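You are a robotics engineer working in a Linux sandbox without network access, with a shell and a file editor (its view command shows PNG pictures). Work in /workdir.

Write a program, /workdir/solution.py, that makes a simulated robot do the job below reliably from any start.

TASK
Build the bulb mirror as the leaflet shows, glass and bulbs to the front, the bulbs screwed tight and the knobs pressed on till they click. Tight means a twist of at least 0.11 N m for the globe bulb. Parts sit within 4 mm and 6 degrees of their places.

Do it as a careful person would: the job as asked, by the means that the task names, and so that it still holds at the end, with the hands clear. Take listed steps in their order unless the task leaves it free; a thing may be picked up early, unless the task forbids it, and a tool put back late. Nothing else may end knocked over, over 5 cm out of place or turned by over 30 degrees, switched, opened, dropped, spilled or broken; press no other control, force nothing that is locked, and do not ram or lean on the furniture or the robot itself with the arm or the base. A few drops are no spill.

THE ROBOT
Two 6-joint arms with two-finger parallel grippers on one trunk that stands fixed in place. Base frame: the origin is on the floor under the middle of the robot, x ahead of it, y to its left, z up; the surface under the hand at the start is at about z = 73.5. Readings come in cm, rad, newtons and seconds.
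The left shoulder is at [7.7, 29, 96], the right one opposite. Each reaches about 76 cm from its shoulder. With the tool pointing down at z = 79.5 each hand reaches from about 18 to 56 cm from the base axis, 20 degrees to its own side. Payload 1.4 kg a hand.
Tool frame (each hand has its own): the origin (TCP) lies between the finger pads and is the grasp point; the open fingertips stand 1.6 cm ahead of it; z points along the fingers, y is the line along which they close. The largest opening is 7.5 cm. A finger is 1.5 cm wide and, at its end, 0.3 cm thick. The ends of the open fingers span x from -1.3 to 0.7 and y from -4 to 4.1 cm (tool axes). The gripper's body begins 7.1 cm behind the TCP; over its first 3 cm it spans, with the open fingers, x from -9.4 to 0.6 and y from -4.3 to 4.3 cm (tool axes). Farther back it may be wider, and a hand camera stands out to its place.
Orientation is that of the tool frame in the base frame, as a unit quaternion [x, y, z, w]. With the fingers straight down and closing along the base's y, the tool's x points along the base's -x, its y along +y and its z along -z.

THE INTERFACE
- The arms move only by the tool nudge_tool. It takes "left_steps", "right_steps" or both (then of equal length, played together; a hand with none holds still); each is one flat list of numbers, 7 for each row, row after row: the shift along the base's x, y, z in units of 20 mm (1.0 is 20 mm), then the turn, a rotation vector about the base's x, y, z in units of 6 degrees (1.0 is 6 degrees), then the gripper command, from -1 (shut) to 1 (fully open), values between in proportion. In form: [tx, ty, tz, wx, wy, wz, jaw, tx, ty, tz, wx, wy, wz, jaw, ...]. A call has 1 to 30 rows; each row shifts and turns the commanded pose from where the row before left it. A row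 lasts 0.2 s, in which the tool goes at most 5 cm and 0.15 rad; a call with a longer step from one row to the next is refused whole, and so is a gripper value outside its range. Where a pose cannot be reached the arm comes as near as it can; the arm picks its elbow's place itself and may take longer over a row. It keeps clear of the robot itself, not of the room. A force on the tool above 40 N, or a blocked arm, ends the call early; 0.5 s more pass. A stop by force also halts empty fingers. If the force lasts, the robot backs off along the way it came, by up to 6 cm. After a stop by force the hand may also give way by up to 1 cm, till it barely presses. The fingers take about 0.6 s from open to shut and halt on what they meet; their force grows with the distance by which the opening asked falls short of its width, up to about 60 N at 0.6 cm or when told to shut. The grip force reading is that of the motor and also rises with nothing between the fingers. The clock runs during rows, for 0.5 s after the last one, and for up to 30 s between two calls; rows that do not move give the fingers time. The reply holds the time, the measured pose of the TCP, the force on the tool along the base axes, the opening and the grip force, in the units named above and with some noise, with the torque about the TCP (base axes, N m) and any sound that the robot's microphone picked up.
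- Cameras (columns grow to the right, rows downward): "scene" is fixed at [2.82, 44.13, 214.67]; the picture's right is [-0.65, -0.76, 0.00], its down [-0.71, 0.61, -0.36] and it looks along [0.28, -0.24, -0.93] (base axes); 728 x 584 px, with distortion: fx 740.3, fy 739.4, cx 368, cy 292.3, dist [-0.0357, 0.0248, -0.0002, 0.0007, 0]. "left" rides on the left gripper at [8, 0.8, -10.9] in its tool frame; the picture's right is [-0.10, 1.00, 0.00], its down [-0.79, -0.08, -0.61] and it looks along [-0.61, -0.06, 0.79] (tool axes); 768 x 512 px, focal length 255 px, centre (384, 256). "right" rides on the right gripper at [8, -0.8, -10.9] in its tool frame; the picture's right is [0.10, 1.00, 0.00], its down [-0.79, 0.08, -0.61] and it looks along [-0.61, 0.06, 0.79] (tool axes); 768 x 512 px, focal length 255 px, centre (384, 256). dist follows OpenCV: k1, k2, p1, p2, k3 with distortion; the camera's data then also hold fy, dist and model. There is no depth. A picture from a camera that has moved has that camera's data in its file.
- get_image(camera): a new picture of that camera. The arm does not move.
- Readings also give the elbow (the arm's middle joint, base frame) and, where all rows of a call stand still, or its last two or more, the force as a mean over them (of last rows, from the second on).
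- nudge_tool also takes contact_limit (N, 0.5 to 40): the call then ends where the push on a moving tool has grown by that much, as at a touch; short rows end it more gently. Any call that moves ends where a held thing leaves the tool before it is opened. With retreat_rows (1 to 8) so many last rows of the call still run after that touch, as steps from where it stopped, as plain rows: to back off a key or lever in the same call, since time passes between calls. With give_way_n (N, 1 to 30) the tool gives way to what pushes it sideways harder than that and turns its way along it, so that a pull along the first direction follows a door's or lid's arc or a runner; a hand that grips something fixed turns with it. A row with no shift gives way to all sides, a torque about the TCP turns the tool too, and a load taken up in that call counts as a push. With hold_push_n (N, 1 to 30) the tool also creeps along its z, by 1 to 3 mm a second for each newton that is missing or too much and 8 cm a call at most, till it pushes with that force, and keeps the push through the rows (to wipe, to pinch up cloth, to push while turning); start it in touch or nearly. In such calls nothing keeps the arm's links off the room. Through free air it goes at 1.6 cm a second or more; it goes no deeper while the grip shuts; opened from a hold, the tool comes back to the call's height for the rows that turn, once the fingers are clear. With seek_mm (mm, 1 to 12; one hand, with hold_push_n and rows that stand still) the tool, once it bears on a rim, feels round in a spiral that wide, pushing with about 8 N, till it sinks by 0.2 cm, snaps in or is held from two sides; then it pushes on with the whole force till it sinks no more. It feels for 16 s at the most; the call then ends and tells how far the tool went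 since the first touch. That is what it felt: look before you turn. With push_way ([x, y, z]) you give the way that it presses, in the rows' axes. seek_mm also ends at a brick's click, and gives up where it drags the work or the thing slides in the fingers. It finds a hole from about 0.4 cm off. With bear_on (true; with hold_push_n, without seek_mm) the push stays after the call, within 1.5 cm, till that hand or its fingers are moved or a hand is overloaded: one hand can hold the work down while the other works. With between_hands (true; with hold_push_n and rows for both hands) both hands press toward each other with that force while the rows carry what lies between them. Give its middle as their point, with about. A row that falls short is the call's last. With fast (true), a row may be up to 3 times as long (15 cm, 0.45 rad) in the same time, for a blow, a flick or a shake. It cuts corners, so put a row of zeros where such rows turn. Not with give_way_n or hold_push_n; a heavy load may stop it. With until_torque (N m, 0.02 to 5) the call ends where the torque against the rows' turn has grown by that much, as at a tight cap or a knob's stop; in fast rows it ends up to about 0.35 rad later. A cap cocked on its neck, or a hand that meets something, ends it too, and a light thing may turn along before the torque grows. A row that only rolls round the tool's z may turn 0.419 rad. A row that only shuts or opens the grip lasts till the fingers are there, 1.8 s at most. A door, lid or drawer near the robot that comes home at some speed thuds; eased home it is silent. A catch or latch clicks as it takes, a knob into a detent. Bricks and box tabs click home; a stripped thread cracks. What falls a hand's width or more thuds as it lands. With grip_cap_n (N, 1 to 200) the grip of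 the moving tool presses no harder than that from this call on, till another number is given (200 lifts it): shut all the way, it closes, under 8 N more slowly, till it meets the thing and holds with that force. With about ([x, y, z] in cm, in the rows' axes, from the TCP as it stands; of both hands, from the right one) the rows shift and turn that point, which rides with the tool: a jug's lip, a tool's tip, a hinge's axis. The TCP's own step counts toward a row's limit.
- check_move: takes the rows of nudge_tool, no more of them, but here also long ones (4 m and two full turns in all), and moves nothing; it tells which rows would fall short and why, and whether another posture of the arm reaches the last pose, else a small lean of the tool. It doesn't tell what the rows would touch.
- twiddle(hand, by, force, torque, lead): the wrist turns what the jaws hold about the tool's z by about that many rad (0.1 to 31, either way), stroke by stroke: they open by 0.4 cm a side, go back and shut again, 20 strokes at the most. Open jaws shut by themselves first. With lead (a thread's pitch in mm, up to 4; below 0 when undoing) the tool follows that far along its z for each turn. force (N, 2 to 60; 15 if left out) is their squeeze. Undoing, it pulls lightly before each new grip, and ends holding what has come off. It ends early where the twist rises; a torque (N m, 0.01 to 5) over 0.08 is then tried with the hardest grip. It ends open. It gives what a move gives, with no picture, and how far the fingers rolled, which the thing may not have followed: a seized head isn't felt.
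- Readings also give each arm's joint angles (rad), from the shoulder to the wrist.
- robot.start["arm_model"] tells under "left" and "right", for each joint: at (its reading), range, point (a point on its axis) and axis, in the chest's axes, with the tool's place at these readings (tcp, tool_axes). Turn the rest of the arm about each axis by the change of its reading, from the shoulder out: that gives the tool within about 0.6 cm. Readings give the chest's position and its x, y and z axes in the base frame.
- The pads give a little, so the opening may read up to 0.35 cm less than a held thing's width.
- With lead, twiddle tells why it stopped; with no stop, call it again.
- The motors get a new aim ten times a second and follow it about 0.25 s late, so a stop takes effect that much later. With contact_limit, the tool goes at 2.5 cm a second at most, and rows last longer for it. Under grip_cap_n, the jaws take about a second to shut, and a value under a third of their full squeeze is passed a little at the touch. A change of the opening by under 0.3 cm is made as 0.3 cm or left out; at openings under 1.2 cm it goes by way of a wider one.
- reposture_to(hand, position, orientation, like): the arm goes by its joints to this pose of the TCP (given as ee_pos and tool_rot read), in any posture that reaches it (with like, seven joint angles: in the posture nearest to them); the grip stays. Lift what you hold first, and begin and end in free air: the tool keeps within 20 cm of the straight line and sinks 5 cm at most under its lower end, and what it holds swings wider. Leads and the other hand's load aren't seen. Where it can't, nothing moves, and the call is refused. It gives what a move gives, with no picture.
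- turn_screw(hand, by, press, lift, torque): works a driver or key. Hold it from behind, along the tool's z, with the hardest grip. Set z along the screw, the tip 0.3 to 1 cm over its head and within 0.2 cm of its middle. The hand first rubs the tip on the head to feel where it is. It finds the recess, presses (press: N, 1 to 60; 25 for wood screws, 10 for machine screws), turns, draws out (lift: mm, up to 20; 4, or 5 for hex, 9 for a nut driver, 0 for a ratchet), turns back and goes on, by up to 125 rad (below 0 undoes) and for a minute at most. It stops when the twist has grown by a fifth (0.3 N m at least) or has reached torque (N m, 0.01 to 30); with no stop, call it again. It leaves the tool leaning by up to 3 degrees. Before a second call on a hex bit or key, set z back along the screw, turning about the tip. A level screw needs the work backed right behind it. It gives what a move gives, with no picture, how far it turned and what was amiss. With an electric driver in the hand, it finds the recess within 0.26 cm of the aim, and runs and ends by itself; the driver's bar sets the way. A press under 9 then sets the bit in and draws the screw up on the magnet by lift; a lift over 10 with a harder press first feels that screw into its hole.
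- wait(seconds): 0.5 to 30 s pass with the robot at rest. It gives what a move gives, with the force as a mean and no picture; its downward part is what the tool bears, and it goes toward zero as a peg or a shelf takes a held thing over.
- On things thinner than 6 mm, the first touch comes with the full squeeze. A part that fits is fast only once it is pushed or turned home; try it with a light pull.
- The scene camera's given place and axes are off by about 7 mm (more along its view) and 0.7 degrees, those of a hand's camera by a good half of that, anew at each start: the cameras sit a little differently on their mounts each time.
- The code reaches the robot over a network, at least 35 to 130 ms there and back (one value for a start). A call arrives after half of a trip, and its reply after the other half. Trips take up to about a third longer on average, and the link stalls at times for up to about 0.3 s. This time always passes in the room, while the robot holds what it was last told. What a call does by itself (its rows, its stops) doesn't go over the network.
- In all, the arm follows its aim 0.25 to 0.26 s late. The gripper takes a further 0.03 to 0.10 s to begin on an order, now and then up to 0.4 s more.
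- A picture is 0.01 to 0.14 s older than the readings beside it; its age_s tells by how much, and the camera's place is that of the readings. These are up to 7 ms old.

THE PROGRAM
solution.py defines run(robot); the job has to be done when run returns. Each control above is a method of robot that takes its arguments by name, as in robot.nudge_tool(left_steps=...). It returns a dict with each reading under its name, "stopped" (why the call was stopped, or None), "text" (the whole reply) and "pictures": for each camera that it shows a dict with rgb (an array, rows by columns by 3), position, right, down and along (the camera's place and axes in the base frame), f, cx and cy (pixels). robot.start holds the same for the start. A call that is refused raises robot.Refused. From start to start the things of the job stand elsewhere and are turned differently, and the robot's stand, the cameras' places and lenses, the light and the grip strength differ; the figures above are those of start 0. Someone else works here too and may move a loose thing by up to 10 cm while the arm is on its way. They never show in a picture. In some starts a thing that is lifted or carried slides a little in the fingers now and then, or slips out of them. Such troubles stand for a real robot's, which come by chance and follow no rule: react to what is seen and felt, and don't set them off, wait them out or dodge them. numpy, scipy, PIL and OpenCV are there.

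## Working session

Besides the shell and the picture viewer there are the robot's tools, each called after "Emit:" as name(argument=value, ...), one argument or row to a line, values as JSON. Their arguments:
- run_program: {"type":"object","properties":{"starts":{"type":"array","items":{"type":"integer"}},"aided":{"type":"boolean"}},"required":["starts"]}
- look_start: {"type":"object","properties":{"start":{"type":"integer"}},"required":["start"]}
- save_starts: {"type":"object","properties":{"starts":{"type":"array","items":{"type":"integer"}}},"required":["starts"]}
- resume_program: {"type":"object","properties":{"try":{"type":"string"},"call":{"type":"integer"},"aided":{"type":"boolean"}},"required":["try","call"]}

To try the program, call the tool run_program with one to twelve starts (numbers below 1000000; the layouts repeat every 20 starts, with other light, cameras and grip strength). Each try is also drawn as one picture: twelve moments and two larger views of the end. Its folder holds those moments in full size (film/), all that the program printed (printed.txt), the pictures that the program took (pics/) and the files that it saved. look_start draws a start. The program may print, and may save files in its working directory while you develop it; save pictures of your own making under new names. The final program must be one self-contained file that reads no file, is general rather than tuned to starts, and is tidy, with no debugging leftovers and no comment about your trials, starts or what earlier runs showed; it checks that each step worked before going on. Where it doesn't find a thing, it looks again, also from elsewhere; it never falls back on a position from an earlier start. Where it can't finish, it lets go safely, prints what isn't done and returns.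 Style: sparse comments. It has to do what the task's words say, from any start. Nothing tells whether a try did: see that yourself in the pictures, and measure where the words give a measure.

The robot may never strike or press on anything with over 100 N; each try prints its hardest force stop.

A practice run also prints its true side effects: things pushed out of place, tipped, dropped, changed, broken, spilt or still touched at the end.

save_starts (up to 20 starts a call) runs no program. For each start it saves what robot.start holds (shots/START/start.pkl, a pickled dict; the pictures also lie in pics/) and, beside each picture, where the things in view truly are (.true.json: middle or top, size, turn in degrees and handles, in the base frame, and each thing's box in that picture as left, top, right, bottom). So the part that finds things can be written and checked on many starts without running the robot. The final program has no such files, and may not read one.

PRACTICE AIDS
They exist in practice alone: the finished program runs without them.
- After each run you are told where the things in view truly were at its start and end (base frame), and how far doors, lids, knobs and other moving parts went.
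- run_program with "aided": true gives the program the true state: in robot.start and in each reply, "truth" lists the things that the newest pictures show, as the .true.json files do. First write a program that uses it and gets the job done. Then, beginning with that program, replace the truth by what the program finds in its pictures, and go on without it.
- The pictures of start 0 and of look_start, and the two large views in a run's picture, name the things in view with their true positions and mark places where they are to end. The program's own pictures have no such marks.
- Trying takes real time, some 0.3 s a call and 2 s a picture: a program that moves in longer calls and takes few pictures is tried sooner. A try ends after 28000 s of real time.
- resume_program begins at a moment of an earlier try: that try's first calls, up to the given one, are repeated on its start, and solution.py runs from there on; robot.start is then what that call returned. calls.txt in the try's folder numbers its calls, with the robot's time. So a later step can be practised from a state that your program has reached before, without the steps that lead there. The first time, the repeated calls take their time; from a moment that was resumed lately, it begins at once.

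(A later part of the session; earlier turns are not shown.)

```bash
cd /workdir; cat src/k_build.py src/l_run.py
```

```text
# ---------------------------------------------------------------- the job

OVERVIEWS = [(29, 36, 103, 5, 12, 0), (30, 12, 102, -25, 12, 0), (34, 24, 103, -10, 24, 0), (38, 14, 98, -25, 6, -45),
             (33, 46, 98, 20, 5, -30), (26, 28, 99, 0, 5, 0), (36, 40, 102, 10, 24, 20)]


class Builder(Fitter):
    """Works through the leaflet."""

    def __init__(self, robot):
        super().__init__(robot)
        self.served, self.bumps = [], 0

    def overview(self):
        """Finds the trays and the base from high above."""
        large = [self.bulb_tray, self.base, self.frame_tray]
        self.hazards = [fixed_box((17, -100, 0), (150, 100, TABLE + 17.5)), fixed_box((55, -100, 0), (150, 100, 140))]
        for arm in self.belief.arms:
            self.look_at_fingers(View(arm, self.robot.start['pictures'][arm.name]['rgb']))
            self.park(arm)
        for k, (x, y, z, yaw, pitch, roll) in enumerate(OVERVIEWS):
            for arm in self.belief.arms:
                with suppress(Blocked):
                    self.travel(arm, tool((x, y * arm.side + 4, z), yaw * arm.side, pitch, roll * arm.side))
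                view = self.picture(arm)
                self.look_at_fingers(view)
                self.belief.observe(view)
                for thing in large:
                    if not thing.known and self.find(view, thing) and thing is self.bulb_tray:
                        self.unpack(view)
                self.note('overview', view)
            self.belief.soften(0.15)
            if k and all(thing.known for thing in large):
                self.hazards = []
                return
        raise Failed(f'the {next(thing.kind for thing in large if not thing.known)} is nowhere to be seen')

    def unpack(self, view):
        """The bulbs and the pane come in holders on their tray."""
        if norm(self.frame_tray.pose()[:3, 3] - self.bulb_tray.pose()[:3, 3]) < 24:
            self.frame_tray.known = False
        self.belief.put(self.belief.add('pane'), self.bulb_tray, PANE_SLOT, spread((0.25, 0.1, 0.05), (0.7, 0.2, 0.3)))
        for nest in NESTS:
            bulb = self.belief.add('bulb')
            self.belief.put(bulb, self.bulb_tray, nest, spread(0.08, (1.5, 1.5, 0)), nest @ PIVOT)
        self.belief.observe(view, self.group(self.bulb_tray))

    def survey(self):
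        """Finds all parts. The arms keep to the strip of table that the trays take up."""
        self.overview()
        (x, right, _), left = self.bulb_tray.pose()[:3, 3], self.frame_tray.pose()[1, 3]
        self.front_edge, self.middle = x - 17, (left + right) / 2
        self.area = np.array([(x - 18, right - 24), (x + 20, left + 22)])
        self.room = np.array([TABLE_BOX, fixed_box((0, -100, 0), (30, 100, 30), move(x + 20.5, 0, TABLE) @ ry(30)),
                              fixed_box((x + 28, -100, 105), (150, 100, 140))])
        for tray, kinds, spot in ((self.frame_tray, ('rail', 'post', 'post'), (0, 0, 0)),
                                  (self.frame_tray, ('finial', 'finial'), (6, -10, 0)),
                                  (self.bulb_tray, ('knob', 'knob'), (0, -9, 0))):
            wanted = [self.belief.add(kind) for kind in kinds]
            for thing in wanted:
                thing.origin = tray.pose() @ move(spot)
            self.seek(wanted, wanted[0].origin[:3, 3], 30, looks=18)
        for arm in self.belief.arms:
            self.look_over(arm, self.base, (22, 32))

    def seek(self, wanted, near, radius, height=6, looks=12):
        """Searches the table for things, outward from a place and from ever new viewpoints."""
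        cells = np.stack(grid(*[np.arange(a + 2, b, 3) for a, b in self.area.T], [TABLE + 3.5]), 1)
        reach = 8 if wanted[0].kind in SMALL else 13 if wanted[0].kind in HANDLING else 20
        likely = np.exp(-norm(cells[:, :2] - near[:2]) / 10)
        need = likely.copy()
        self.hazards = [fixed_box((-radius, -radius, 0), (radius, radius, height), move(*near[:2], TABLE))]
        try:
            for k in range(looks):
                target = cells[need.argmax()] if reach < 15 else near + self.belief.rng.normal(0, (3, 3, 0))
                arm = min(self.free_arms(), key=lambda a: norm(a.shoulder[:3, 3] - target) + self.belief.rng.normal(0, 4))
                self.watch(arm, cells[norm(cells - target) < reach], near=(14 + reach, 22 + reach), rate=lambda u: 2 * u[:, 2])
                view = self.look(arm)
                uv, depth = project(arm.camera(), cells)
                need[(sample(view.mask, uv) == 0) & (depth > 0) & (depth < 35)] *= 0.3
                if all(thing.known or self.find(self.view, thing) and self.confirm(arm, thing) for thing in wanted):
                    return True
                need[norm(cells - target) < 5] *= 0.5
                need += 0.05 * likely * (k % 3 == 2)
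            return False
        finally:
            self.hazards = []

    def confirm(self, arm, thing):
        """Finds a small part once more from close above, where it can't be mistaken."""
        if thing.kind not in SMALL:
            return True
        place, thing.known = thing.pose()[:3, 3], False
        self.watch(arm, around(move(place), 2.5, [1.5]), near=(15, 23), rate=lambda u: 4 * u[:, 2])
        return self.find(self.look(arm), thing, place)

    def back_off(self):
        """Opens the empty hands and draws them out of tight places."""
        for arm in self.free_arms():
            if arm.jaw < -0.9:
                self.grip(arm, arm.gap + 1.2)
            self.step_clear(arm, 2)

    def refind(self, thing, looks):
        """Looks for a thing where it was, then all round that place."""
        place, tall = apply(thing.pose(), centre_of(thing)), thing is self.base and self.seats[0].done
        arms = sorted(self.free_arms(), key=lambda arm: norm(arm.shoulder[:3, 3] - place))
        near = (16, 28) if thing.kind in HANDLING else (26, 36)
        if thing.known and any(self.look_over(arms[k % len(arms)], thing, near) for k in range(looks)):
            return True
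        thing.known, thing.fallen = False, thing.kind in HANDLING
        if thing.kind in PATTERNS and self.seek([thing], place, *(22, 25) if tall else (14, 6 + 2 * thing.fallen)):
            return True
        if thing.kind not in HANDLING:
            thing.known, self.hazards = True, [fixed_box((-22, -22, 0), (22, 22, 25), move(*place[:2], TABLE))]
            raise Hopeless(f'the {thing.kind} cannot be found')
        return False

    def recover(self, thing, dropped):
        """Finds a thing again that was moved or has fallen."""
        seat = next((seat for seat in self.seats if seat.thing is thing), None)
        if dropped:
            thing.known = thing.kind in RATTLE and norm((thing.pose() - thing.origin)[:2, 3]) < 3
        if dropped and thing.known:
            self.belief.put(thing, self.bulb_tray, inv(self.bulb_tray.pose()) @ thing.origin, spread((0.3, 0.1, 0.1), 0.5))
            self.belief.loosen(*rattled(thing))
        self.back_off()
        if isinstance(thing.parent, Thing):
            self.refind(thing.parent, 1)
        found = self.refind(thing, 1 + bool(seat) + (thing.kind not in PATTERNS))
        if seat and not (found and thing.parent is self.base and self.in_seat(self.view, seat)):
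            seat.done, seat.thing = False, None
            if found and thing.parent:
                self.belief.put(thing, None, thing.pose(), spread(0.1, 1))
        if not found:
            raise Failed(f'the {thing.kind} cannot be found')

    def move_tray(self, tray, goal):
        """Slides a tray straight along its length, with all that lies on it."""
        self.homes.setdefault(tray, tray.pose())
        for _ in range(2):
            start = level(tray.pose())
            shift = apply(inv(start), goal[:3, 3])[1]
            if abs(shift) > 1.0:
                self.load_trays()
                self.drag(tray, start @ move(0, np.linspace(0, shift, int(abs(shift) / 0.6) + 2), 0))

    def restore(self, tray):
        self.persist(lambda: self.move_tray(tray, self.homes[tray]), lambda: self.offset(tray) < 2.8, 3)

    def clear_way(self, way, needed):
        """Moves the small parts that the base would run into, or hem in where they are needed."""
        swept = [self.base.boxes(T) for T in way] + [padded(self.mirror_boxes(way[-1], self.seats[:4]), 1.5)]
        for thing in self.loose('knob', 'finial'):
            hit = room_for(thing.pose(), thing.shape.probes, np.vstack(swept[:-1])) < 0.8
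            later = max(rate_picks(self, arm, thing, None, self.mirror(), swept[-1:]).max() for arm in self.belief.arms)
            if hit or later < 0 and thing.kind in needed:
                for arm in sorted(self.free_arms(), key=lambda a: (HANDLING[thing.kind].costs - rate_picks(self, a, thing)).min()):
                    try:
                        self.relay(arm, thing, avoid=swept)
                        break
                    except NoPlan:
                        continue
                else:
                    if hit:
                        raise NoPlan(f'a {thing.kind} lies in the way of the base')

    def relocate(self, seat):
        """Moves the base to where the hands can work on it; a bare base that falls short gets a new plan."""
        for _ in range(3):
            way, served = self.choose_stand([s for s in self.seats[self.seats.index(seat):] if not s.done])
            self.note('stand', way[-1][:2, 3], heading(way[-1][:3, 1]), len(served))
            if len(way) > 1:
                self.clear_way(way, {seat.kind for seat in served})
                self.slide_base(way[-1])
            self.served = served
            if self.seats[0].done or norm(planar(inv(self.base.pose()) @ way[-1])) < 2:
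                return

    def slide_base(self, goal):
        for slack in (0.4, 1.3, 1.5, 2.0, 2.6, 2.6):
            if self.seats[0].done:
                push = self.plan_push(goal)
                if push is None:
                    return
                self.shove(*push)
            elif norm(planar(inv(self.base.pose()) @ goal)) > slack:
                rest = self.drag_way(goal, [])
                if rest is None or not self.can_move(rest):
                    return
                self.drag(self.base, rest)

    def fill(self, seat):
        """Does one step of the leaflet, from whatever state the last attempt has left."""
        for arm in self.belief.arms:
            if self.held(arm):
                try:
                    return self.fit(arm, seat, self.held(arm))
                except NoPlan:
                    self.put_back(arm)
        if seat.thing:
            return self.resume(seat) or self.relocate(seat)
        if not self.loose(seat.kind):
            thing = next((t for t in self.belief.things if t.kind == seat.kind and not t.known), None)
            if thing is None or thing.kind not in PATTERNS or not self.seek([thing], thing.origin[:3, 3], 14):
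                raise Missing(f'a {seat.kind} is missing')
        self.load_trays()
        choice = self.choose_part(seat) if seat in self.served else None
        for _ in range(2):
            if choice is None:
                self.relocate(seat)
                choice = self.choose_part(seat)
        if choice is None:
            raise NoPlan(f'no hand can fit the {seat.kind}')
        thing, arm, merit = choice
        seat.tried.append((thing, arm))
        self.note('seat', self.seats.index(seat), seat.kind, arm.name)
        if pull := self.tray_pull(thing, arm, merit):
            self.move_tray(thing.parent, thing.parent.pose() @ move(0, -pull, 0))
        self.fetch(arm, thing, merit)
        self.note('fetched')
        self.fit(arm, seat, thing)

    def put_back(self, arm):
        """Lays a held part down where it came from, or on a free spot."""
        thing, rng = self.held(arm), self.belief.rng
        how, poses = HANDLING[thing.kind], [thing.origin]
        if thing.kind not in ('pane', 'bulb'):
            spots = np.c_[rng.uniform(self.area[0] + 4, self.area[1] - 4, (300, 2)), np.zeros(300)]
            spots[:, 2] = self.floor_at(spots)
            poses += list(move(spots) @ rz(rng.uniform(0, 360, 300)) @ PATTERNS[thing.kind][0].rests[0])
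        boxes = self.obstacles(arm, other_arm=False)
        free = room_for(move(Z * 0.5) @ np.array(poses), thing.shape.probes, boxes) > 0.3
        poses = (np.array(poses)[free | (np.arange(len(poses)) == 0)][:, None] @ how.twins).reshape(-1, 4, 4)
        T = poses @ inv(thing.local)
        ease = comfort(self, arm, stack(T, move(Z * 2.5) @ T, T @ move(0, 0, -3.5)), boxes, arm.gap + 1.2)
        if ease.max() < 0:
            raise NoPlan(f'there is no place to put the {thing.kind} down')
        self.put_down(arm, thing, poses[(ease > 0).argmax()])

    def persist(self, task, done, tries=7):
        """Repeats a task, dealing with what went wrong, until it is done."""
        trouble = None
        for left in range(tries, -1, -1):
            try:
                if isinstance(trouble, Lost):
                    self.recover(trouble.thing, trouble.dropped)
                elif trouble:
                    self.back_off()
                if left and not done():
                    task()
                if done():
                    return True
                trouble = None
            except Missing as error:
                self.note('trouble', error)
                return False
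            except Bumped as error:
                trouble, self.bumps = Lost(self.base), self.bumps + 1
                self.note('trouble', error)
                if self.bumps > 2:
                    raise Hopeless('the arms keep meeting things') from error
            except Failed as error:
                trouble = error
                self.note('trouble', error)
        return done()

    def inspect(self):
        """Looks the finished mirror over; raises Lost for a part that isn't in its place."""
        unseen = [seat for seat in self.seats if seat.done]
        for k in range(6):
            if k > 1 and not unseen:
                return
            arm = self.belief.arms[k % 2]
            points = [apply(self.seat_pose(s), Z * (1 if s.kind in SMALL else 2)) for s in unseen or self.seats]
            front = -self.base.pose()[:3, 1]
            self.watch(arm, np.array(points) + 2.5 * front, near=(22, 32), rate=lambda u: u @ front)
            view = self.look(arm)
            unseen = [seat for seat in unseen if not self.in_seat(view, seat)]
        if unseen:
            raise Lost(unseen[0].thing)

    def build(self):
        self.survey()
        self.note('surveyed')
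        self.assemble()

    def assemble(self):
        for _ in range(2):
            for seat in self.seats:
                if not self.persist(lambda: self.fill(seat), lambda: seat.done) and seat.kind not in SMALL:
                    return
                if seat.kind in ('pane', 'rail'):
                    self.restore(self.bulb_tray if seat.kind == 'pane' else self.frame_tray)
                self.note('done')
            self.persist(self.inspect, lambda: False, 1)
            if all(seat.done for seat in self.seats):
                return

    def stand_down(self):
        """Puts down what is held and takes the hands clear."""
        for arm in self.belief.arms:
            self.persist(lambda: self.put_back(arm), lambda: not self.held(arm), 2)
        for tray in self.trays:
            self.restore(tray)
        for arm in self.free_arms():
            try:
                self.park(arm)
            except Failed:
                self.back_off()


def run(robot):
    builder = Builder(robot)
    for stage in (builder.build, builder.stand_down):
        try:
            stage()
        except (Failed, Hopeless, robot.Refused) as trouble:
            print(f'Stopped: {trouble}.')
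    undone = [f'a {seat.kind} is not fitted' for seat in builder.seats if not seat.done] + builder.flaws
    print('Not done: ' + '; '.join(undone) + '.' if undone else 'The mirror is built.')
```

```bash
cd /workdir; cat src/h_plan.py
```

```text
# ---------------------------------------------------------------- planning

FOOTPRINT = np.c_[np.stack(grid(np.linspace(-13.5, 13.5, 15), np.linspace(-5, 5, 6), [1.6]), 1), np.full(90, 1.3)]


def best_sequence(values, first, trips, tolls):
    """The column for each row that gives the most value less the costs of the first trip and the later ones."""
    total, choices = values[-1], []
    for row, toll in zip(values[-2::-1], tolls[::-1]):
        onward = total - toll * trips
        total = row + onward.max(1)
        choices.append(onward.argmax(1))
    plan = [(total - first).argmax()]
    for choice in choices[::-1]:
        plan.append(choice[plan[-1]])
    return plan


class Planner(Finder):
    """Chooses hands, grasps and where the mirror stands."""

    def __init__(self, robot):
        super().__init__(robot)
        self.seats, self.front_edge, self.middle, self.homes, self.flaws = mirror_seats(), None, None, {}, []

    def group(self, thing):
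        return [t for t in self.belief.things if t.known and thing in (t, t.parent)]

    def mirror(self):
        return self.group(self.base)

    def free_arms(self):
        return [arm for arm in self.belief.arms if not self.held(arm)]

    def seat_pose(self, seat):
        """Where a seat truly is, given how the parts that carry it stand."""
        hosts = [host.thing.pose() @ inv(host.local) for host in seat.hosts] or [self.base.pose()]
        if len(hosts) == 1:
            return hosts[0] @ seat.local
        keys = apply(seat.local, seat.how.keys + Z * seat.how.stroke)
        a, b = apply(hosts[1], keys[0]), apply(hosts[0], keys[1])
        return move((a + b) / 2) @ rz(heading(b - a)) @ move(-keys.mean(0)) @ seat.local

    def mirror_boxes(self, stand, filled):
        return shifted(stand, np.vstack([self.base.boxes(EYE)] + [seat.boxes() for seat in filled]))

    def rate_seat(self, arm, seat, stand=None, grasp=None):
        """Ease of each twin and grasp at a seat, with the earlier seats filled."""
        stand = self.base.pose() if stand is None else stand
        before = self.seats[:self.seats.index(seat)]
        gone = self.loose(*{s.kind for s in before if not s.done} - {seat.kind}) + [seat.thing]
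        boxes = np.vstack([self.obstacles(arm, gone + self.mirror(), other_arm=False), self.mirror_boxes(stand, before)])
        poses, wanted = (seat.poses, seat.free) if grasp is None else (seat.approach(grasp[None]), True)
        return comfort(self, arm, stand @ poses, boxes, seat.how.width + 0.8, wanted=wanted)

    def offset(self, tray):
        return norm(difference(tray.pose(), self.homes[tray])[:2]) if tray in self.homes else 0

    def pulls(self, thing):
        """The distances by which the tray of a large part can be drawn toward the robot."""
        tray = thing.parent
        if tray is None or thing.kind in SMALL:
            return [0]
        most = min(10.5 - self.offset(tray), tray.pose()[0, 3] - 38)
        return np.linspace(0, most, int(most / 3.6) + 2) if most > 1.5 else [0]

    def supply_costs(self, thing, ignore=(), pull=None):
        """For each arm, what it costs to get a part into each grasp."""
        if pull is None:
            each = [self.supply_costs(thing, ignore, pull) for pull in self.pulls(thing)]
            return {arm: np.min([costs[arm] for costs in each], 0) for arm in self.belief.arms}
        how, carrier, costs = HANDLING[thing.kind], thing.parent or thing, {}
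        home = carrier.local
        carrier.local = home @ move(0, -pull, 0)
        ease = {arm: rate_picks(self, arm, thing, ignore=ignore).max(0) for arm in self.belief.arms}
        carrier.local = home
        direct = {arm: np.where(ease[arm] > 0, np.maximum(1.4 - ease[arm], 0) / 2, 20) for arm in ease}
        for arm in self.belief.arms:
            if thing.kind in SMALL or thing.kind == 'rail':
                regrasp = 1.0 + direct[arm].min() if thing.kind != 'rail' else 20
            else:
                regrasp = np.where(how.pairings(), (2.3 + 0.2 * how.costs + direct[self.other(arm)])[:, None], 20).min(0)
            costs[arm] = np.minimum(direct[arm], regrasp) + (0.4 + pull / 40) * (pull > 0)
        return costs

    def supplies(self, seats):
        """The supply costs for each of the coming seats, with the easiest parts used first."""
        costs, gone = [], []
        for kind, group in itertools.groupby(seats, lambda seat: seat.kind):
            parts, count = self.loose(kind), len(list(group))
            each = sorted((self.supply_costs(thing, gone) for thing in parts),
                          key=lambda cost: sum(c.mean() for c in cost.values()))
            costs += (each + [{arm: np.zeros(1) for arm in self.belief.arms}] * count)[:count]
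            gone += parts
        return costs

    def stands(self, ignore):
        """Poses of the base on the free table between the trays."""
        x, y, yaw = grid(self.front_edge + np.arange(6, 34, 2), self.middle + np.arange(-10, 11, 2),
                         np.arange(-60, 61, 10))
        T = move(x, y, TABLE) @ rz(yaw - 90)
        parts = [t.boxes() for t in self.loose('post', 'rail')] + [TRUNK]
        return T[self.fits(T, ignore, 0.8) & (room_for(T, FOOTPRINT, np.vstack(parts)) > 2.8)]

    def leeway(self, T, ignore=()):
        """Free space round the base at each of the poses T."""
        boxes = [self.obstacles(None, [*self.mirror(), *ignore], other_arm=False)[1:], TRUNK]
        boxes += [tray.boxes(home) for tray, home in self.homes.items()]
        return np.minimum(room_for(T, FOOTPRINT, np.vstack(boxes)), T[..., 0, 3] - self.front_edge - 4.5)

    def fits(self, T, ignore, berth):
        return self.leeway(T, ignore) > berth

    def presentable(self, T):
        """Whether the mirror may be left there: facing the robot, and all on the table."""
        return (abs(heading(T[:, :3, 1])) < 36) & (placed(T, FOOTPRINT)[..., 0].min(-1) > self.front_edge - 0.5)

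    def reach_merits(self, seat, supply, T):
        """How well a seat is served at each stand, going by the arms' reach alone."""
        best = np.full(len(T), -9.0)
        for arm in self.belief.arms:
            free = seat.free & (supply[arm] < 5)
            poses = (inv(arm.root) @ T)[:, None, None] @ seat.poses[free]
            cramped = ((poses @ inv(FLANGE))[..., :3, 3] < (23, 99, 92)).all(-1)
            room = joint_room(inverse(arm.side, poses) - arm.errors[0]) - 2 - 99 * cramped
            ease = np.full((len(T),) + free.shape, -9.0)
            ease[:, free] = ease_of(room.min(-1))
            best = np.maximum(best, (seat.merit(ease.swapaxes(0, 1))[0] - supply[arm]).max(1))
        return best

    def stand_merit(self, seat, supply, stand, wary):
        """How well a seat is served at one stand; wary, it marks down what is only just possible."""
        merit = -9
        for arm in self.belief.arms:
            ease = self.rate_seat(arm, seat, stand)
            merit = max(merit, (seat.merit(ease - wary * np.clip(2.5 * (1.2 - ease), 0, 1.2))[0] - supply[arm]).max())
        return min(merit + 1.5, 1) if seat.kind in ('knob', 'finial') else merit

    def choose_stand(self, seats):
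        """Plans where the base stands for each coming seat; gives the way to the first stand and the seats it serves."""
        small, here = self.loose(*SMALL), self.base.pose()
        T = self.stands(small)
        T = np.concatenate([[here], T[norm(planar(inv(here) @ T)) > 1.3]])
        supplies, merits = self.supplies(seats), np.ones((len(seats), len(T)))
        for row, seat, supply in zip(merits, seats, supplies):
            if seat.kind not in ('knob', 'finial'):
                allowed = np.flatnonzero(self.presentable(T) | (seat.kind != 'bulb'))
                row[:] = -9
                for part in np.array_split(allowed, len(allowed) // 100 + 1):
                    row[part] = self.reach_merits(seat, supply, T[part])
        trips = 1.2 + cdist(T[:, :2, 3], T[:, :2, 3]) / 30 + 1.2 * cdist(T[:, :2, 0], T[:, :2, 0])
        first = trips[0] * (1.3 if self.seats[0].done else 0.35)
        trips, first = (costs + 0.7 * ~self.fits(T, [], 0.8) for costs in (trips, first))
        np.fill_diagonal(trips, 0)
        first[0] = 0
        checked = merits < -2
        for attempt in range(90):
            values = np.where(merits > -2, merits + (0.1 + attempt / 100) * checked, -30)
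            plan = best_sequence(values, first, trips, [1.3 + 2 * (a.kind == b.kind) for a, b in zip(seats, seats[1:])])
            count = leading(np.diff(plan) == 0) + 1
            fresh = [(i, k) for i, k in enumerate(plan[:count if attempt > 15 else None]) if not checked[i, k]]
            for i, k in fresh:
                checked[i, k], merits[i, k] = True, self.stand_merit(seats[i], supplies[i], T[k], k > 0)
            if not fresh and merits[0, plan[0]] > -2:
                way = self.drag_way(T[plan[0]], small) if plan[0] else T[:1]
                if way is not None and (plan[0] == 0 or self.can_move(way)):
                    return way, seats[:count]
                first[plan[0]] = 99
        raise NoPlan(f'there is no place for the mirror from which a {seats[0].kind} can be fitted')

    def can_move(self, way):
        """Whether a hand can set the base on its way: by a grip while it is bare, else by a push."""
        if self.seats[0].done:
            return self.plan_push(way[-1]) is not None
        return self.choose_handle(self.base, way, *wall_handles(), WALL + 1.2)[2] >= min(4, len(way))

    def drag_way(self, goal, ignore):
        """Close poses along which the base can slide to a goal, or None."""
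        start, rng = level(self.base.pose()), self.belief.rng
        yaw = wrap(heading(goal[:3, 0]) - heading(start[:3, 0]))
        best = None
        for attempt in range(60):
            centres = [start[:3, 3], goal[:3, 3]]
            shares = [0, 1]
            if attempt:
                via = np.r_[max(goal[0, 3] + rng.normal(0, 4), self.front_edge + 6), self.middle + rng.normal(0, 2), TABLE]
                centres[1:1], shares[1:1] = [via, via], [rng.random() * 0.3, 1 - rng.random() * 0.3]
            knots = np.c_[centres, np.array(shares) * yaw / 4]
            knots = np.vstack([knots[:1]] + [subdivide(a, b, 0.7)[1:] for a, b in zip(knots, knots[1:])])
            way = move(knots[:, :3]) @ rz(heading(start[:3, 0]) + knots[:, 3] * 4)
            if self.fits(way[2:], ignore, 0.1).all():
                cost = len(way) + 30 * (not self.fits(way[2:], [], 0.1).all()) \
                    + 20 * (not self.fits(way[4:], ignore, 0.7).all() if len(way) > 4 else 0)
                if best is None or cost < best[0]:
                    best = cost, way
                if cost == len(way) and not attempt:
                    break

    def choose_handle(self, thing, way, handles, costs, opening, berth=0.0, bent=()):
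        """The arm and the tool pose on the base or tray that follow a way farthest, and how many poses that is."""
        riders = np.vstack([t.boxes(EYE if t is thing else t.local) for t in self.group(thing)])
        riders = padded(np.delete(riders, 0 if thing is self.base else 2, 0), berth)
        poses, options = stack(handles, handles @ move(0, 0, -4), *bent), []
        for arm in self.free_arms():
            boxes = self.obstacles(arm, self.group(thing), other_arm=False)
            count, least, going = np.zeros(len(handles), int), np.full(len(handles), 9.0), True
            for i in sorted({*range(0, len(way), 3), len(way) - 1}):
                near = np.vstack([boxes, shifted(way[i], riders)])
                ease = comfort(self, arm, way[i] @ poses, near, opening, wanted=going)
                going = ease > 0
                count[going], least[going] = i + 1, np.minimum(least, ease)[going]
            score = count / len(way) * 8 + least * (count > 0) - costs
            options.append((score.max(), arm, handles[score.argmax()], count[score.argmax()]))
        return max(options, key=lambda option: option[0])[1:]

    def rate_push(self, start, k, length=None):
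        """Arm, tool pose just off the base and the number of strides for which push k is possible."""
        way = start @ PUSH_ARCS[k, :length]
        way = way[:1 + leading(self.fits(way[1:], [], min(self.leeway(start) - 0.1, 0.6)))]
        handles, costs = fingertip_handles()
        # Under load the soft wrist runs ahead of the fingertips.
        ready, bent = PUSH_PLACES[k] @ STANDOFF @ handles, PUSH_PLACES[k] @ move(Z * 1.5) @ ry(9) @ move(-Z * 1.5) @ handles
        arm, handle, count = self.choose_handle(self.base, way, ready, costs, 0, 0.6, [bent])
        return arm, handle, max(count - 1, 0)

    def plan_push(self, goal):
        """Index and length of the first of two pushes that bring the base nearest to a goal; None if none gains."""
        start, ends = level(self.base.pose()), PUSH_ARCS[:, 1:]
        rest, strides = planar(inv(start @ ends) @ goal), np.arange(ends.shape[1]) + 1
        effort = 1.1 + strides / 30 + 9 * (strides < 3)
        second = cdist(rest.reshape(-1, 3), planar(ends).reshape(-1, 3)).reshape(ends.shape[:2] * 2) + effort
        # What has gone too far away can hardly be pushed back.
        first = effort + np.maximum((start @ ends)[..., 0, 3] - max(start[0, 3], goal[0, 3], 45), 0)
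        tried = set()
        for _ in range(250):
            costs = np.minimum(second.min((2, 3)), norm(rest)) + first
            k, i = np.unravel_index(costs.argmin(), costs.shape)
            m, j = np.unravel_index(second[k, i].argmin(), ends.shape[:2])
            if costs[k, i] > norm(planar(inv(start) @ goal)):
                break
            if k not in tried:
                tried.add(k)
                first[k, self.rate_push(start, k)[2]:] = 99
                continue
            if second[k, i, m, j] >= norm(rest[k, i]):
                return k, i + 2
            count = min(self.rate_push(move(beyond, 0, 0) @ start @ ends[k, i], m)[2] for beyond in (0, 1.3))
            if count > j:
                return k, i + 2
            alike = norm(planar(inv(ends[k, i]) @ ends)) < 2.5
            second[alike, m if count else slice(m - m % 3, m - m % 3 + 3), count:] += 5
        return None

    def tray_pull(self, thing, arm, merit):
        """How far a part's tray has to come forward for the part to be gripped well."""
        return max(self.pulls(thing), key=lambda pull: (merit - self.supply_costs(thing, pull=pull)[arm]).max())

    def choose_part(self, seat):
        """The part and the arm for a seat, with the merit of each grasp there; None where nothing serves."""
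        merits = {arm: seat.merit(self.rate_seat(arm, seat))[0] for arm in self.belief.arms}
        options = []
        for thing in self.loose(seat.kind):
            for arm, costs in self.supply_costs(thing).items():
                score = (merits[arm] - costs).max()
                if score > -2:
                    options.append((score - 0.8 * seat.tried.count((thing, arm)), thing, arm, merits[arm]))
        return max(options, key=lambda option: option[0])[1:] if options else None

    def plan_handover(self, thing, arm, merit, gives):
        """The giver's grasp, this hand's grasp and the pose in which a part changes hands."""
        how, giver, rng = HANDLING[thing.kind], self.other(arm), self.belief.rng
        boxes = np.vstack([self.obstacles(arm, [thing], other_arm=False), TRUNK])
        pairs = np.argwhere(how.pairings() & (gives > -6)[:, None] & (merit > -2))
        count = 2500
        for i, j in pairs[np.argsort(-gives[pairs[:, 0]] - merit[pairs[:, 1]])][:80]:
            tilt = 14 if thing.kind == 'pane' else 60
            T = move(rng.uniform((27, -20, 86), (52, 25, 104), (count, 3))) @ rz(rng.uniform(0, 360, count)) \
                @ rx(rng.normal(0, tilt, count)) @ ry(rng.normal(0, tilt, count)) @ move(-centre_of(thing))
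            q = [hand.solve(T[:, None] @ G @ move(0, 0, [0, -4])) for hand, G in zip((giver, arm), how.grasps[[i, j]])]
            room = np.minimum(joint_room(q[0]).min(1), joint_room(q[1]).min(1))
            order = np.argsort(-np.minimum(room, 14) - 40 * T[:, 2, 2] * (thing.kind == 'pane'))
            for k in order[room[order] > 6][:60]:
                if room_for(T[k], thing.shape.probes, boxes) > 2.5 \
                        and self.clearance(giver, q[0][k], boxes[:-2]).min() > 1.5 \
                        and self.clearance(arm, q[1][k], boxes[:-2]).min() > 1.5 \
                        and self.clearance(arm, q[1][k], giver.boxes(q[0][k, 0], 1), how.width + 2).min() > 0.4:
                    return i, j, T[k]
        raise NoPlan(f'the {thing.kind} cannot be passed from hand to hand')

    def plan_relay(self, thing, arm, carries, merit=None, avoid=()):
        """A grasp with which to move a small part, and a free spot from which a grasp of merit can take it."""
        how, rng, count = HANDLING[thing.kind], self.belief.rng, 600
        boxes = np.vstack([self.obstacles(arm, [thing], other_arm=False), TRUNK, *avoid])
        spots = np.c_[self.front_edge + rng.uniform(3, 34, count), self.middle + arm.side * rng.uniform(-12, 46, count),
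                      np.full(count, TABLE)]
        spots[:, 2] = self.floor_at(spots)
        free = room_for(move(spots), np.array([[0, 0, 1.5, 1.2]]), boxes[boxes[:, 11] + boxes[:, 14] > TABLE + 1])
        spots = spots[free > 2]
        options = []
        for spot in spots[np.argsort(norm(spots - thing.pose()[:3, 3]))][::max(1, len(spots) // 24)]:
            there = rate_picks(self, arm, thing, move(spot), avoid=avoid[-1:])
            carry = carries + there.max(0)
            score = carry.max() + (0 if merit is None else (there.max(0) + merit).max())
            options.append((score - 0.025 * len(options), carry.argmax(), move(spot) @ how.twins[there[:, carry.argmax()].argmax()]))
        best = max(options, key=lambda option: option[0], default=[-9])
        if best[0] < -2:
            raise NoPlan(f'there is no free spot for the {thing.kind}')
        return best[1:]
```

```bash
cd /workdir; for s in 88 94; do echo == $s; grep -n -i -E "stand|drag|shove|trouble|seat |push" runs/029_start$s/log.txt | cut -c1-200 | head -60; done
```

```text
== 88
25:STAND [39.04 -0.53] -40.00000000000001 3
26:drag left 17 17
38:STAND [41.29 -2.98] -27.369178927130065 2
39:SEAT 0 post left
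40:drag left 7 7
56:TROUBLE deliberate drop of post 70 [41.76 23.93 80.56]
57:TROUBLE 72 Lost('the post has slipped from the fingers') send < grip < follow < go < travel < line_up < fit < fill < <lambda>
60:SEAT 0 post left
61:drag left 10 10
100:SEAT 1 post right
141:TROUBLE 178 NoPlan('there is no place for the mirror from which a pane can be fitted') choose_stand < relocate < fill < <lambda>
142:TROUBLE 179 NoPlan('there is no place for the mirror from which a pane can be fitted') choose_stand < relocate < fill < <lambda>
143:TROUBLE 180 NoPlan('there is no place for the mirror from which a pane can be fitted') choose_stand < relocate < fill < <lambda>
144:TROUBLE 180 NoPlan('there is no place for the mirror from which a pane can be fitted') choose_stand < relocate < fill < <lambda>
145:TROUBLE 180 NoPlan('there is no place for the mirror from which a pane can be fitted') choose_stand < relocate < fill < <lambda>
146:TROUBLE 180 NoPlan('there is no place for the mirror from which a pane can be fitted') choose_stand < relocate < fill < <lambda>
147:TROUBLE 180 NoPlan('there is no place for the mirror from which a pane can be fitted') choose_stand < relocate < fill < <lambda>
148:drag left 15 15
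== 94
28:STAND [36.98 -6.98] -60.00000000000001 3
29:drag right 25 25
44:SEAT 0 post left
72:SEAT 1 post left
103:SEAT 2 pane right
156:TROUBLE 187 NoPlan('the pane cannot be fitted as it is held') orient < fit < fill < <lambda>
158:SEAT 2 pane right
160:TROUBLE 198 Lost('the pane is not where it was') close_in < seize < pick < fetch < fill < <lambda>
163:TROUBLE 203 NoPlan('there is no place for the mirror from which a pane can be fitted') choose_stand < relocate < fill < <lambda>
164:TROUBLE 204 NoPlan('there is no place for the mirror from which a pane can be fitted') choose_stand < relocate < fill < <lambda>
165:TROUBLE 204 NoPlan('there is no place for the mirror from which a pane can be fitted') choose_stand < relocate < fill < <lambda>
166:TROUBLE 204 NoPlan('there is no place for the mirror from which a pane can be fitted') choose_stand < relocate < fill < <lambda>
167:TROUBLE 204 NoPlan('there is no place for the mirror from which a pane can be fitted') choose_stand < relocate < fill < <lambda>
```

```bash
cd /workdir; cat src/g_grasp.py; cat dev/common.py; ls runs/029_start88 | head -40
```

```text
# ---------------------------------------------------------------- grasps and seats

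class Handling:
    """How one kind of part is held, and how it slides down its z to get home."""

    def __init__(self, kind, grasps, costs, widths, firm, twins, stroke, keys):
        body = hand_spheres(0)
        clear = room_for(grasps, body[body[:, 3] > 1.5], Thing(kind).boxes()) > 0.2
        self.grasps, self.costs, self.twins, self.stroke = grasps[clear], costs[clear], twins, stroke
        self.widths, self.firm = (np.broadcast_to(values, len(grasps))[clear] for values in (widths, firm))
        self.keys, self.width, self.pairs = np.array(keys, float), np.max(widths), None

    def pairings(self):
        """Which grasps (rows) leave room for a second hand to come into which others (columns)."""
        if self.pairs is None:
            first, second = hand_spheres(self.width), hand_spheres(self.width + 2)
            count = len(self.grasps)
            centres, reach = placed(self.grasps, first).reshape(-1, 3), np.tile(first[:, 3], count)[:, None] + second[:, 3]
            self.pairs = np.zeros((count, count), bool)
            for j in np.flatnonzero(self.firm):
                gaps = [cdist(centres, spot) - reach for spot in placed(self.grasps[j] @ move(0, 0, [0, -3]), second)]
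                self.pairs[:, j] = np.min(gaps, 0).reshape(count, -1).min(1) > 0
        return self.pairs


def fingertip_depth(tilt, ahead=1.6):
    return ahead * np.cos(tilt * DEG) + 1.0 * abs(np.sin(tilt * DEG))


def handlings():
    spins, table = rz(np.arange(0, 360, 15)), {}
    z, side, tilt, flip = grid((8.5, 10.6, 13), (0, -90, 90, 180), np.arange(-40, 51, 10), (0, 180))
    z, side, tilt, flip = (v[(side == 0) | (z == 10.6)] for v in (z, side, tilt, flip))
    table['post'] = Handling('post', move(0, 0, z) @ rz(90 + side) @ move(-0.5, 0, 0) @ ry(90 + tilt) @ rz(flip),
                             0.12 * abs(z - 10) + abs(tilt - 20) / 100, np.where(side % 180, 3.0, 3.6), True, EYE[None],
                             POCKET_DEPTH, [(-1.8, 0, 0), (1.8, 0, 0)])
    x, edge, tilt, flip = grid((0, -2, 2), (0, -90), np.arange(-40, 41, 10), (0, 180))
    x, edge, tilt, flip = (v[(edge == 0) | (x == 0)] for v in (x, edge, tilt, flip))
    table['rail'] = Handling('rail', rx(edge) @ move(x, -fingertip_depth(tilt) - 0.05, 0) @ rz(tilt) @ rx(-90) @ rz(flip),
                             0.15 * abs(x) + abs(tilt) / 60, np.where(edge, 3.0, 3.6), True, ry([0, 180]),
                             STUD_TOP - POST_TOP, [(-POCKET_X, 0, -1.8), (POCKET_X, 0, -1.8)])
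    x, depth, tilt, flip = grid(np.arange(-7.5, 8, 2.5), (0.4, 2.0, 3.6), np.arange(-40, 41, 10), (0, 180))
    table['pane'] = Handling('pane', move(x, 0, PANE_HEIGHT - depth) @ ry(180 + tilt) @ rz(flip),
                             0.1 * abs(x) + abs(tilt) / 150 + depth / 20, 0.4, True, EYE[None], PANE_HEIGHT + 0.1,
                             [(-PANE_WIDTH / 2, 0, 0), (PANE_WIDTH / 2, 0, 0)])
    tilt = np.arange(-30, 31, 10)
    table['bulb'] = Handling('bulb', ry(180 + tilt), abs(tilt) / 25, 4.0, True, spins, THREAD, [(0, 0, -BULB_TIP)])
    high, aside, tilt = grid((0, 1), (0, -0.3, 0.3), np.arange(-50, 41, 10))
    high, aside, tilt = (v[(aside == 0) | (high == 1) & (abs(tilt) < 25)] for v in (high, aside, tilt))
    tips = move(aside, 0, 0.4 + fingertip_depth(tilt, 0.8)) @ ry(180 + tilt) @ move(0.2, 0, -0.8)
    costs = high + abs(aside) + abs(tilt) / 80
    table['knob'] = Handling('knob', move(0, 0, 0.4 * high) @ tips, costs, 2.4, high == 0, spins,
                             SHAFT_TOP - BASE_TOP, [(0, 0, 0)])
    table['finial'] = Handling('finial', move(0, 0, 0.85 * high) @ tips, costs, 2.1, aside == 0, spins, 1.3, [(0, 0, 0)])
    return table


def hand_spheres(gap):
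    rows = arm_spheres(gap)
    rows = rows[rows[:, 0] == 6]
    return np.c_[rows[:, 1:4], rows[:, 4] + rows[:, 5]]


def stack(*poses):
    return np.stack(np.broadcast_arrays(*poses), -3)


def longest_run(ok):
    """Along the first axis, the length of the longest cyclic run of True and the index where it ends."""
    runs, run = [], np.zeros(ok.shape[1:], int)
    for row in np.concatenate([ok, ok]):
        run = (run + 1) * row
        runs.append(np.minimum(run, len(ok)))
    return np.max(runs, 0), np.argmax(runs, 0) % len(ok)


THREAD, PITCH, TURNS = 1.3, 0.282, 2
HANDLING = handlings()
SPARE = {'post': 2.0, 'rail': 2.0, 'pane': 2.2, 'bulb': 1.6, 'knob': 1.0, 'finial': 1.0}
LIFT, WALL, RIM = 4, 2.25, 0.5


class Seat:
    """A place in the mirror, in the frame of its base; hosts are the seats of the parts that carry it."""

    def __init__(self, kind, local, hosts=()):
        self.kind, self.local, self.hosts, self.how = kind, local, hosts, HANDLING[kind]
        self.thing, self.done, self.turned, self.tried = None, False, 0, []
        self.poses = self.free = None

    def boxes(self):
        return Thing(self.kind).boxes(self.local)

    def approach(self, grasps):
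        """Tool poses at, before and behind the seat, for each twin and grasp."""
        T = self.local @ self.how.twins[:, None] @ grasps
        heights = np.linspace(0, self.how.stroke + 1.8, 2 + int(self.how.stroke / 3))[1:]
        return stack(T, T @ move(0, 0, -3), *[move(self.local[:3, 2] * h) @ T for h in heights])

    def prepare(self, boxes):
        """Finds which twins and grasps keep the hand clear of the mirror."""
        self.poses = self.approach(self.how.grasps)
        self.free = (room_for(self.poses, hand_spheres(self.how.width + 0.8), boxes).min(-1) > 0.1) & self.how.firm

    def merit(self, ease):
        """Merit of each grasp and its best twin, from the ease of each twin (first axis) and grasp."""
        if self.kind != 'bulb':
            return ease.max(0) - self.how.costs, ease.argmax(0)
        length, end = longest_run(ease > 0)
        return np.interp(length, (4, 5, 7, 10), (-9, 0.3, 1.45, 1.85)) - self.how.costs, end


def mirror_seats():
    """The leaflet's steps in their order."""
    foot = BASE_TOP - POCKET_DEPTH
    posts = [Seat('post', move(x, POCKET_Y, foot)) for x in (POCKET_X, -POCKET_X)]
    rail = Seat('rail', move(0, POCKET_Y, foot + POST_TOP + 1.8), posts)
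    seats = posts + [Seat('pane', move(0, POCKET_Y + GROOVE_Y, BASE_TOP), posts), rail]
    seats += [Seat('finial', post.local @ move(0, 0, POST_TOP + 3.6), [post]) for post in posts]
    seats += [Seat('knob', move(x, SHAFT_Y, BASE_TOP)) for x in (-SHAFT_X, SHAFT_X)]
    sockets = [(post, T) for T in SOCKETS['post'] for post in posts[::-1]] + [(rail, T) for T in SOCKETS['rail']]
    seats += [Seat('bulb', host.local @ T @ move(0, 0, BULB_TIP - THREAD), [host]) for host, T in sockets]
    boxes = [Thing('base').boxes(), fixed_box((-50, -50, -9), (50, 50, 0))]
    for seat in seats:
        seat.prepare(np.vstack(boxes))
        boxes.append(seat.boxes())
    return seats


def wall_handles():
    """Tool poses on the walls of the base's empty pockets, and their costs."""
    x, way, tilt, flip = grid((-1, 1), (0, 1), (-20, -10, 0, 10, 20), (0, 180))
    T = move(np.where(way, 13.4 * x, POCKET_X * x), np.where(way, POCKET_Y, 4.85), BASE_TOP + 0.45) @ rz(90 * way)
    return T @ ry(180 + tilt) @ rz(flip) @ move(0.45, 0, 0), abs(tilt) / 40


def rim_handles():
    x, tilt, flip = grid((0, -1.5, 1.5, -3, 3, -5, 5, -7.5, 7.5), (-20, 0, 20), (0, 180))
    T = move(x, -15.8, TRAY_FLOOR + 0.35 + fingertip_depth(tilt)) @ ry(180 + tilt) @ rz(flip) @ move(0.3, 0, 0)
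    return T, abs(x) / 5 + abs(tilt) / 40


def fingertip_handles():
    """Tool poses whose shut fingertips touch a face that looks along -x, low down, and their costs."""
    pitch, lean, roll = grid((12, 25, 38, 50), (0, -20, 20), np.arange(0, 360, 45))
    pitch, lean, roll = (v[(pitch > 30) | (abs(wrap(roll)) > 50)] for v in (pitch, lean, roll))
    reach = abs(np.cos(roll * DEG) * np.cos(pitch * DEG)) + 0.35 * abs(np.sin(roll * DEG))
    T = move(-reach, 0, 1.1 + 0.6 * fingertip_depth(pitch) - 0.96 * np.cos(pitch * DEG)) @ rx(lean)
    return T @ tool((0, 0, 0), 0, pitch, roll) @ move(0.3, 0, -1.6), pitch / 100 + abs(lean) / 60


def pushes(friction_lever=11.0, stride=0.7):
    """Places on the base's sides, with x pointing inward, and the arcs along which a push there slides it."""
    sides = [(x, -6 * k, 90 * k) for k in (1, -1) for x in np.linspace(-12.8, 12.8, 9)]
    sides += [(-14.5 * k, y, 90 - 90 * k) for k in (1, -1) for y in (-4, 0, 4)]
    x, y, yaw = np.repeat(sides, 3, 0).T
    force = rz(yaw + np.tile((0, -10, 10), len(sides)))[:, :3, 0]
    spin = (x * force[:, 1] - y * force[:, 0]) / friction_lever ** 2
    share = stride / norm(force + spin[:, None] * np.c_[-y, x, 0 * x])
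    half = rz(spin * share / 2 / DEG)
    step = half @ move(force * share[:, None]) @ half
    return move(x, y, 0) @ rz(yaw), np.stack([np.linalg.matrix_power(step, k) for k in range(27)], 1)


PUSH_PLACES, PUSH_ARCS = pushes()
STANDOFF = move(-0.9, 0, 0)


def ease_of(room, free=0.6):
    return np.where((room > 3) & (free > 0.1), np.minimum(free, 0.6) + np.minimum(room, 12) / 10, -9)


def comfort(rig, arm, poses, boxes, gap, load=None, wanted=True):
    """How well the arm does at all of these poses (last axis); below 0 where it can't."""
    q = arm.solve(poses)
    room = np.where(wanted, joint_room(q).min(-1), -9)
    free = np.full(room.shape, -9.0)
    free[room > 3] = rig.clearance(arm, q[room > 3], boxes, gap, load).reshape(-1, q.shape[-2]).min(1)
    return ease_of(room, free)


def rate_picks(rig, arm, thing, pose=None, ignore=(), avoid=()):
    """Ease of each twin and grasp of a part where it lies; in a tight corner the fingers may come very close."""
    how, pose = HANDLING[thing.kind], thing.pose() if pose is None else pose
    T = pose @ how.twins[:, None] @ how.grasps
    poses = stack(T, T @ move(0, 0, -2), T @ move(0, 0, -4), move(Z * LIFT) @ T)
    boxes = [rig.obstacles(arm, [thing, *ignore], other_arm=False), *avoid] + [thing.boxes(pose)] * (thing.kind != 'pane')
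    ease = comfort(rig, arm, poses, np.vstack(boxes), how.width + SPARE[thing.kind])
    for brush in (0.1, 0.25) * (thing.kind != 'pane'):
        if ease.max() < 0:
            ease = np.minimum(comfort(rig, arm, poses, padded(np.vstack(boxes), -brush), how.width + 0.9), 0.3)
    return ease


def vantages(rig, arm, points, boxes, blinds, near, count=4000):
    """Free joint readings from which the arm's camera sees the points, with the share seen and the eye."""
    rng, middle = rig.belief.rng, points.mean(0)
    q = rng.uniform(LOW, HIGH, (count, 6))
    T = rz(heading(middle - arm.shoulder[:3, 3]) + rng.normal(0, 15, count)) @ ry(rng.uniform(-10, 115, count)) \
        @ turn(2, q[:, 4] - np.pi / 2) @ turn(0, q[:, 5]) @ FLANGE @ arm.mount
    pixel = np.c_[rng.uniform(130, 640, count), rng.uniform(70, 260, count)]
    pixel[:, 1] = np.where(abs(pixel[:, 0] - CENTRE[0]) < 190, 35 + pixel[:, 1] / 2, pixel[:, 1])
    sight = unit(np.c_[(pixel - CENTRE) / FOCAL, np.ones(count)])
    T[:, :3, 3] = middle - (T[:, :3, :3] @ sight[..., None])[..., 0] * rng.uniform(*near, (count, 1))
    q = arm.solve(T @ inv(arm.mount))
    keep = np.flatnonzero((joint_room(q) > 5) & (T[:, 2, 3] > TABLE + 6))[:900]
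    thing = rig.held(arm)
    keep = keep[rig.clearance(arm, q[keep], boxes, load=thing and (thing, thing.local)) > 1.4][:250]
    mask, seen = hand_mask(arm.mount, arm.gap), []
    for camera in T[keep]:
        uv, depth = project(camera, points)
        seen.append(((depth > 0) & (sample(mask, uv) == 0)
                     & ~blocked(camera[:3, 3], points, blinds, np.full(len(blinds), -0.1))).mean())
    return q[keep], np.array(seen), T[keep, :3, 3]

class Dev(Builder):
    def look(s,arm,things=None):
        v=super().look(arm,things); snap(s,v)
        print('  look',s.robot.calls,arm.name[0],brief(v.matches))
        return v
    def find(s,v,t,*a):
        ok=super().find(v,t,*a)
        if ok: print('  found',t.kind,t.pose()[:3,3],heading(t.pose()[:3,0]).round(),'again' if a else '')
        return ok
    def note(s,tag,*w):
        if tag in('lined up','fetched','done','surveyed'): return checkpoint(s,tag)
        if tag=='overview': return snap(s,w[0])
        if tag=='trouble':
            s.troubles=getattr(s,'troubles',0)+1
            if s.troubles>getattr(s,'most',9): raise Hopeless('dev: too many troubles')
            import traceback; return print('TROUBLE',s.robot.calls,repr(w[0]),' < '.join(f.name for f in traceback.extract_tb(w[0].__traceback__)[:0:-1]))
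        if len(w)<3 or not isinstance(w[1],Thing): return print(tag.upper() if tag in('seat','stand') else tag,*w)
        arm,thing,goal=w[:3]
        if tag=='grasp': d=log6(inv(goal)@arm.pose()); return print(tag,thing.kind,s.robot.calls,d[:3],d[3:]/DEG)
        d=log6(inv(goal)@thing.pose()); key=HANDLING[thing.kind].keys[0]; R=goal[:3,:3]
        sd=np.sqrt(np.diag(R.T@s.belief.doubt(thing,s.base,apply(thing.pose(),key))@R))
        print(tag,s.robot.calls,'d',d[:3],(d[3:]/DEG).round(1),'sd',(sd*10).round(1),'F',arm.force@R,'gap',arm.gap,*['%.1f'%v for v in w[3:]])
def guarded(f):
    def run(robot):
        try: f(robot)
        except Exception:
            import traceback; print(traceback.format_exc()[-900:])
    return run
c0029.pkl
c0069.pkl
c0098.pkl
c0108.pkl
c0125.pkl
c0148.pkl
c0161.pkl
c0178.pkl
calls.txt
film
film.png
log.pkl
log.txt
p0004.jpg
p0004.pkl
p0006.jpg
p0006.pkl
p0008.jpg
p0008.pkl
p0010.jpg
p0010.pkl
p0012.jpg
p0012.pkl
p0014.jpg
p0014.pkl
p0016.jpg
p0016.pkl
p0018.jpg
p0018.pkl
p0020.jpg
p0020.pkl
p0022.jpg
p0022.pkl
p0024.jpg
p0024.pkl
p0026.jpg
p0026.pkl
p0029.jpg
p0029.pkl
p0033.jpg
```

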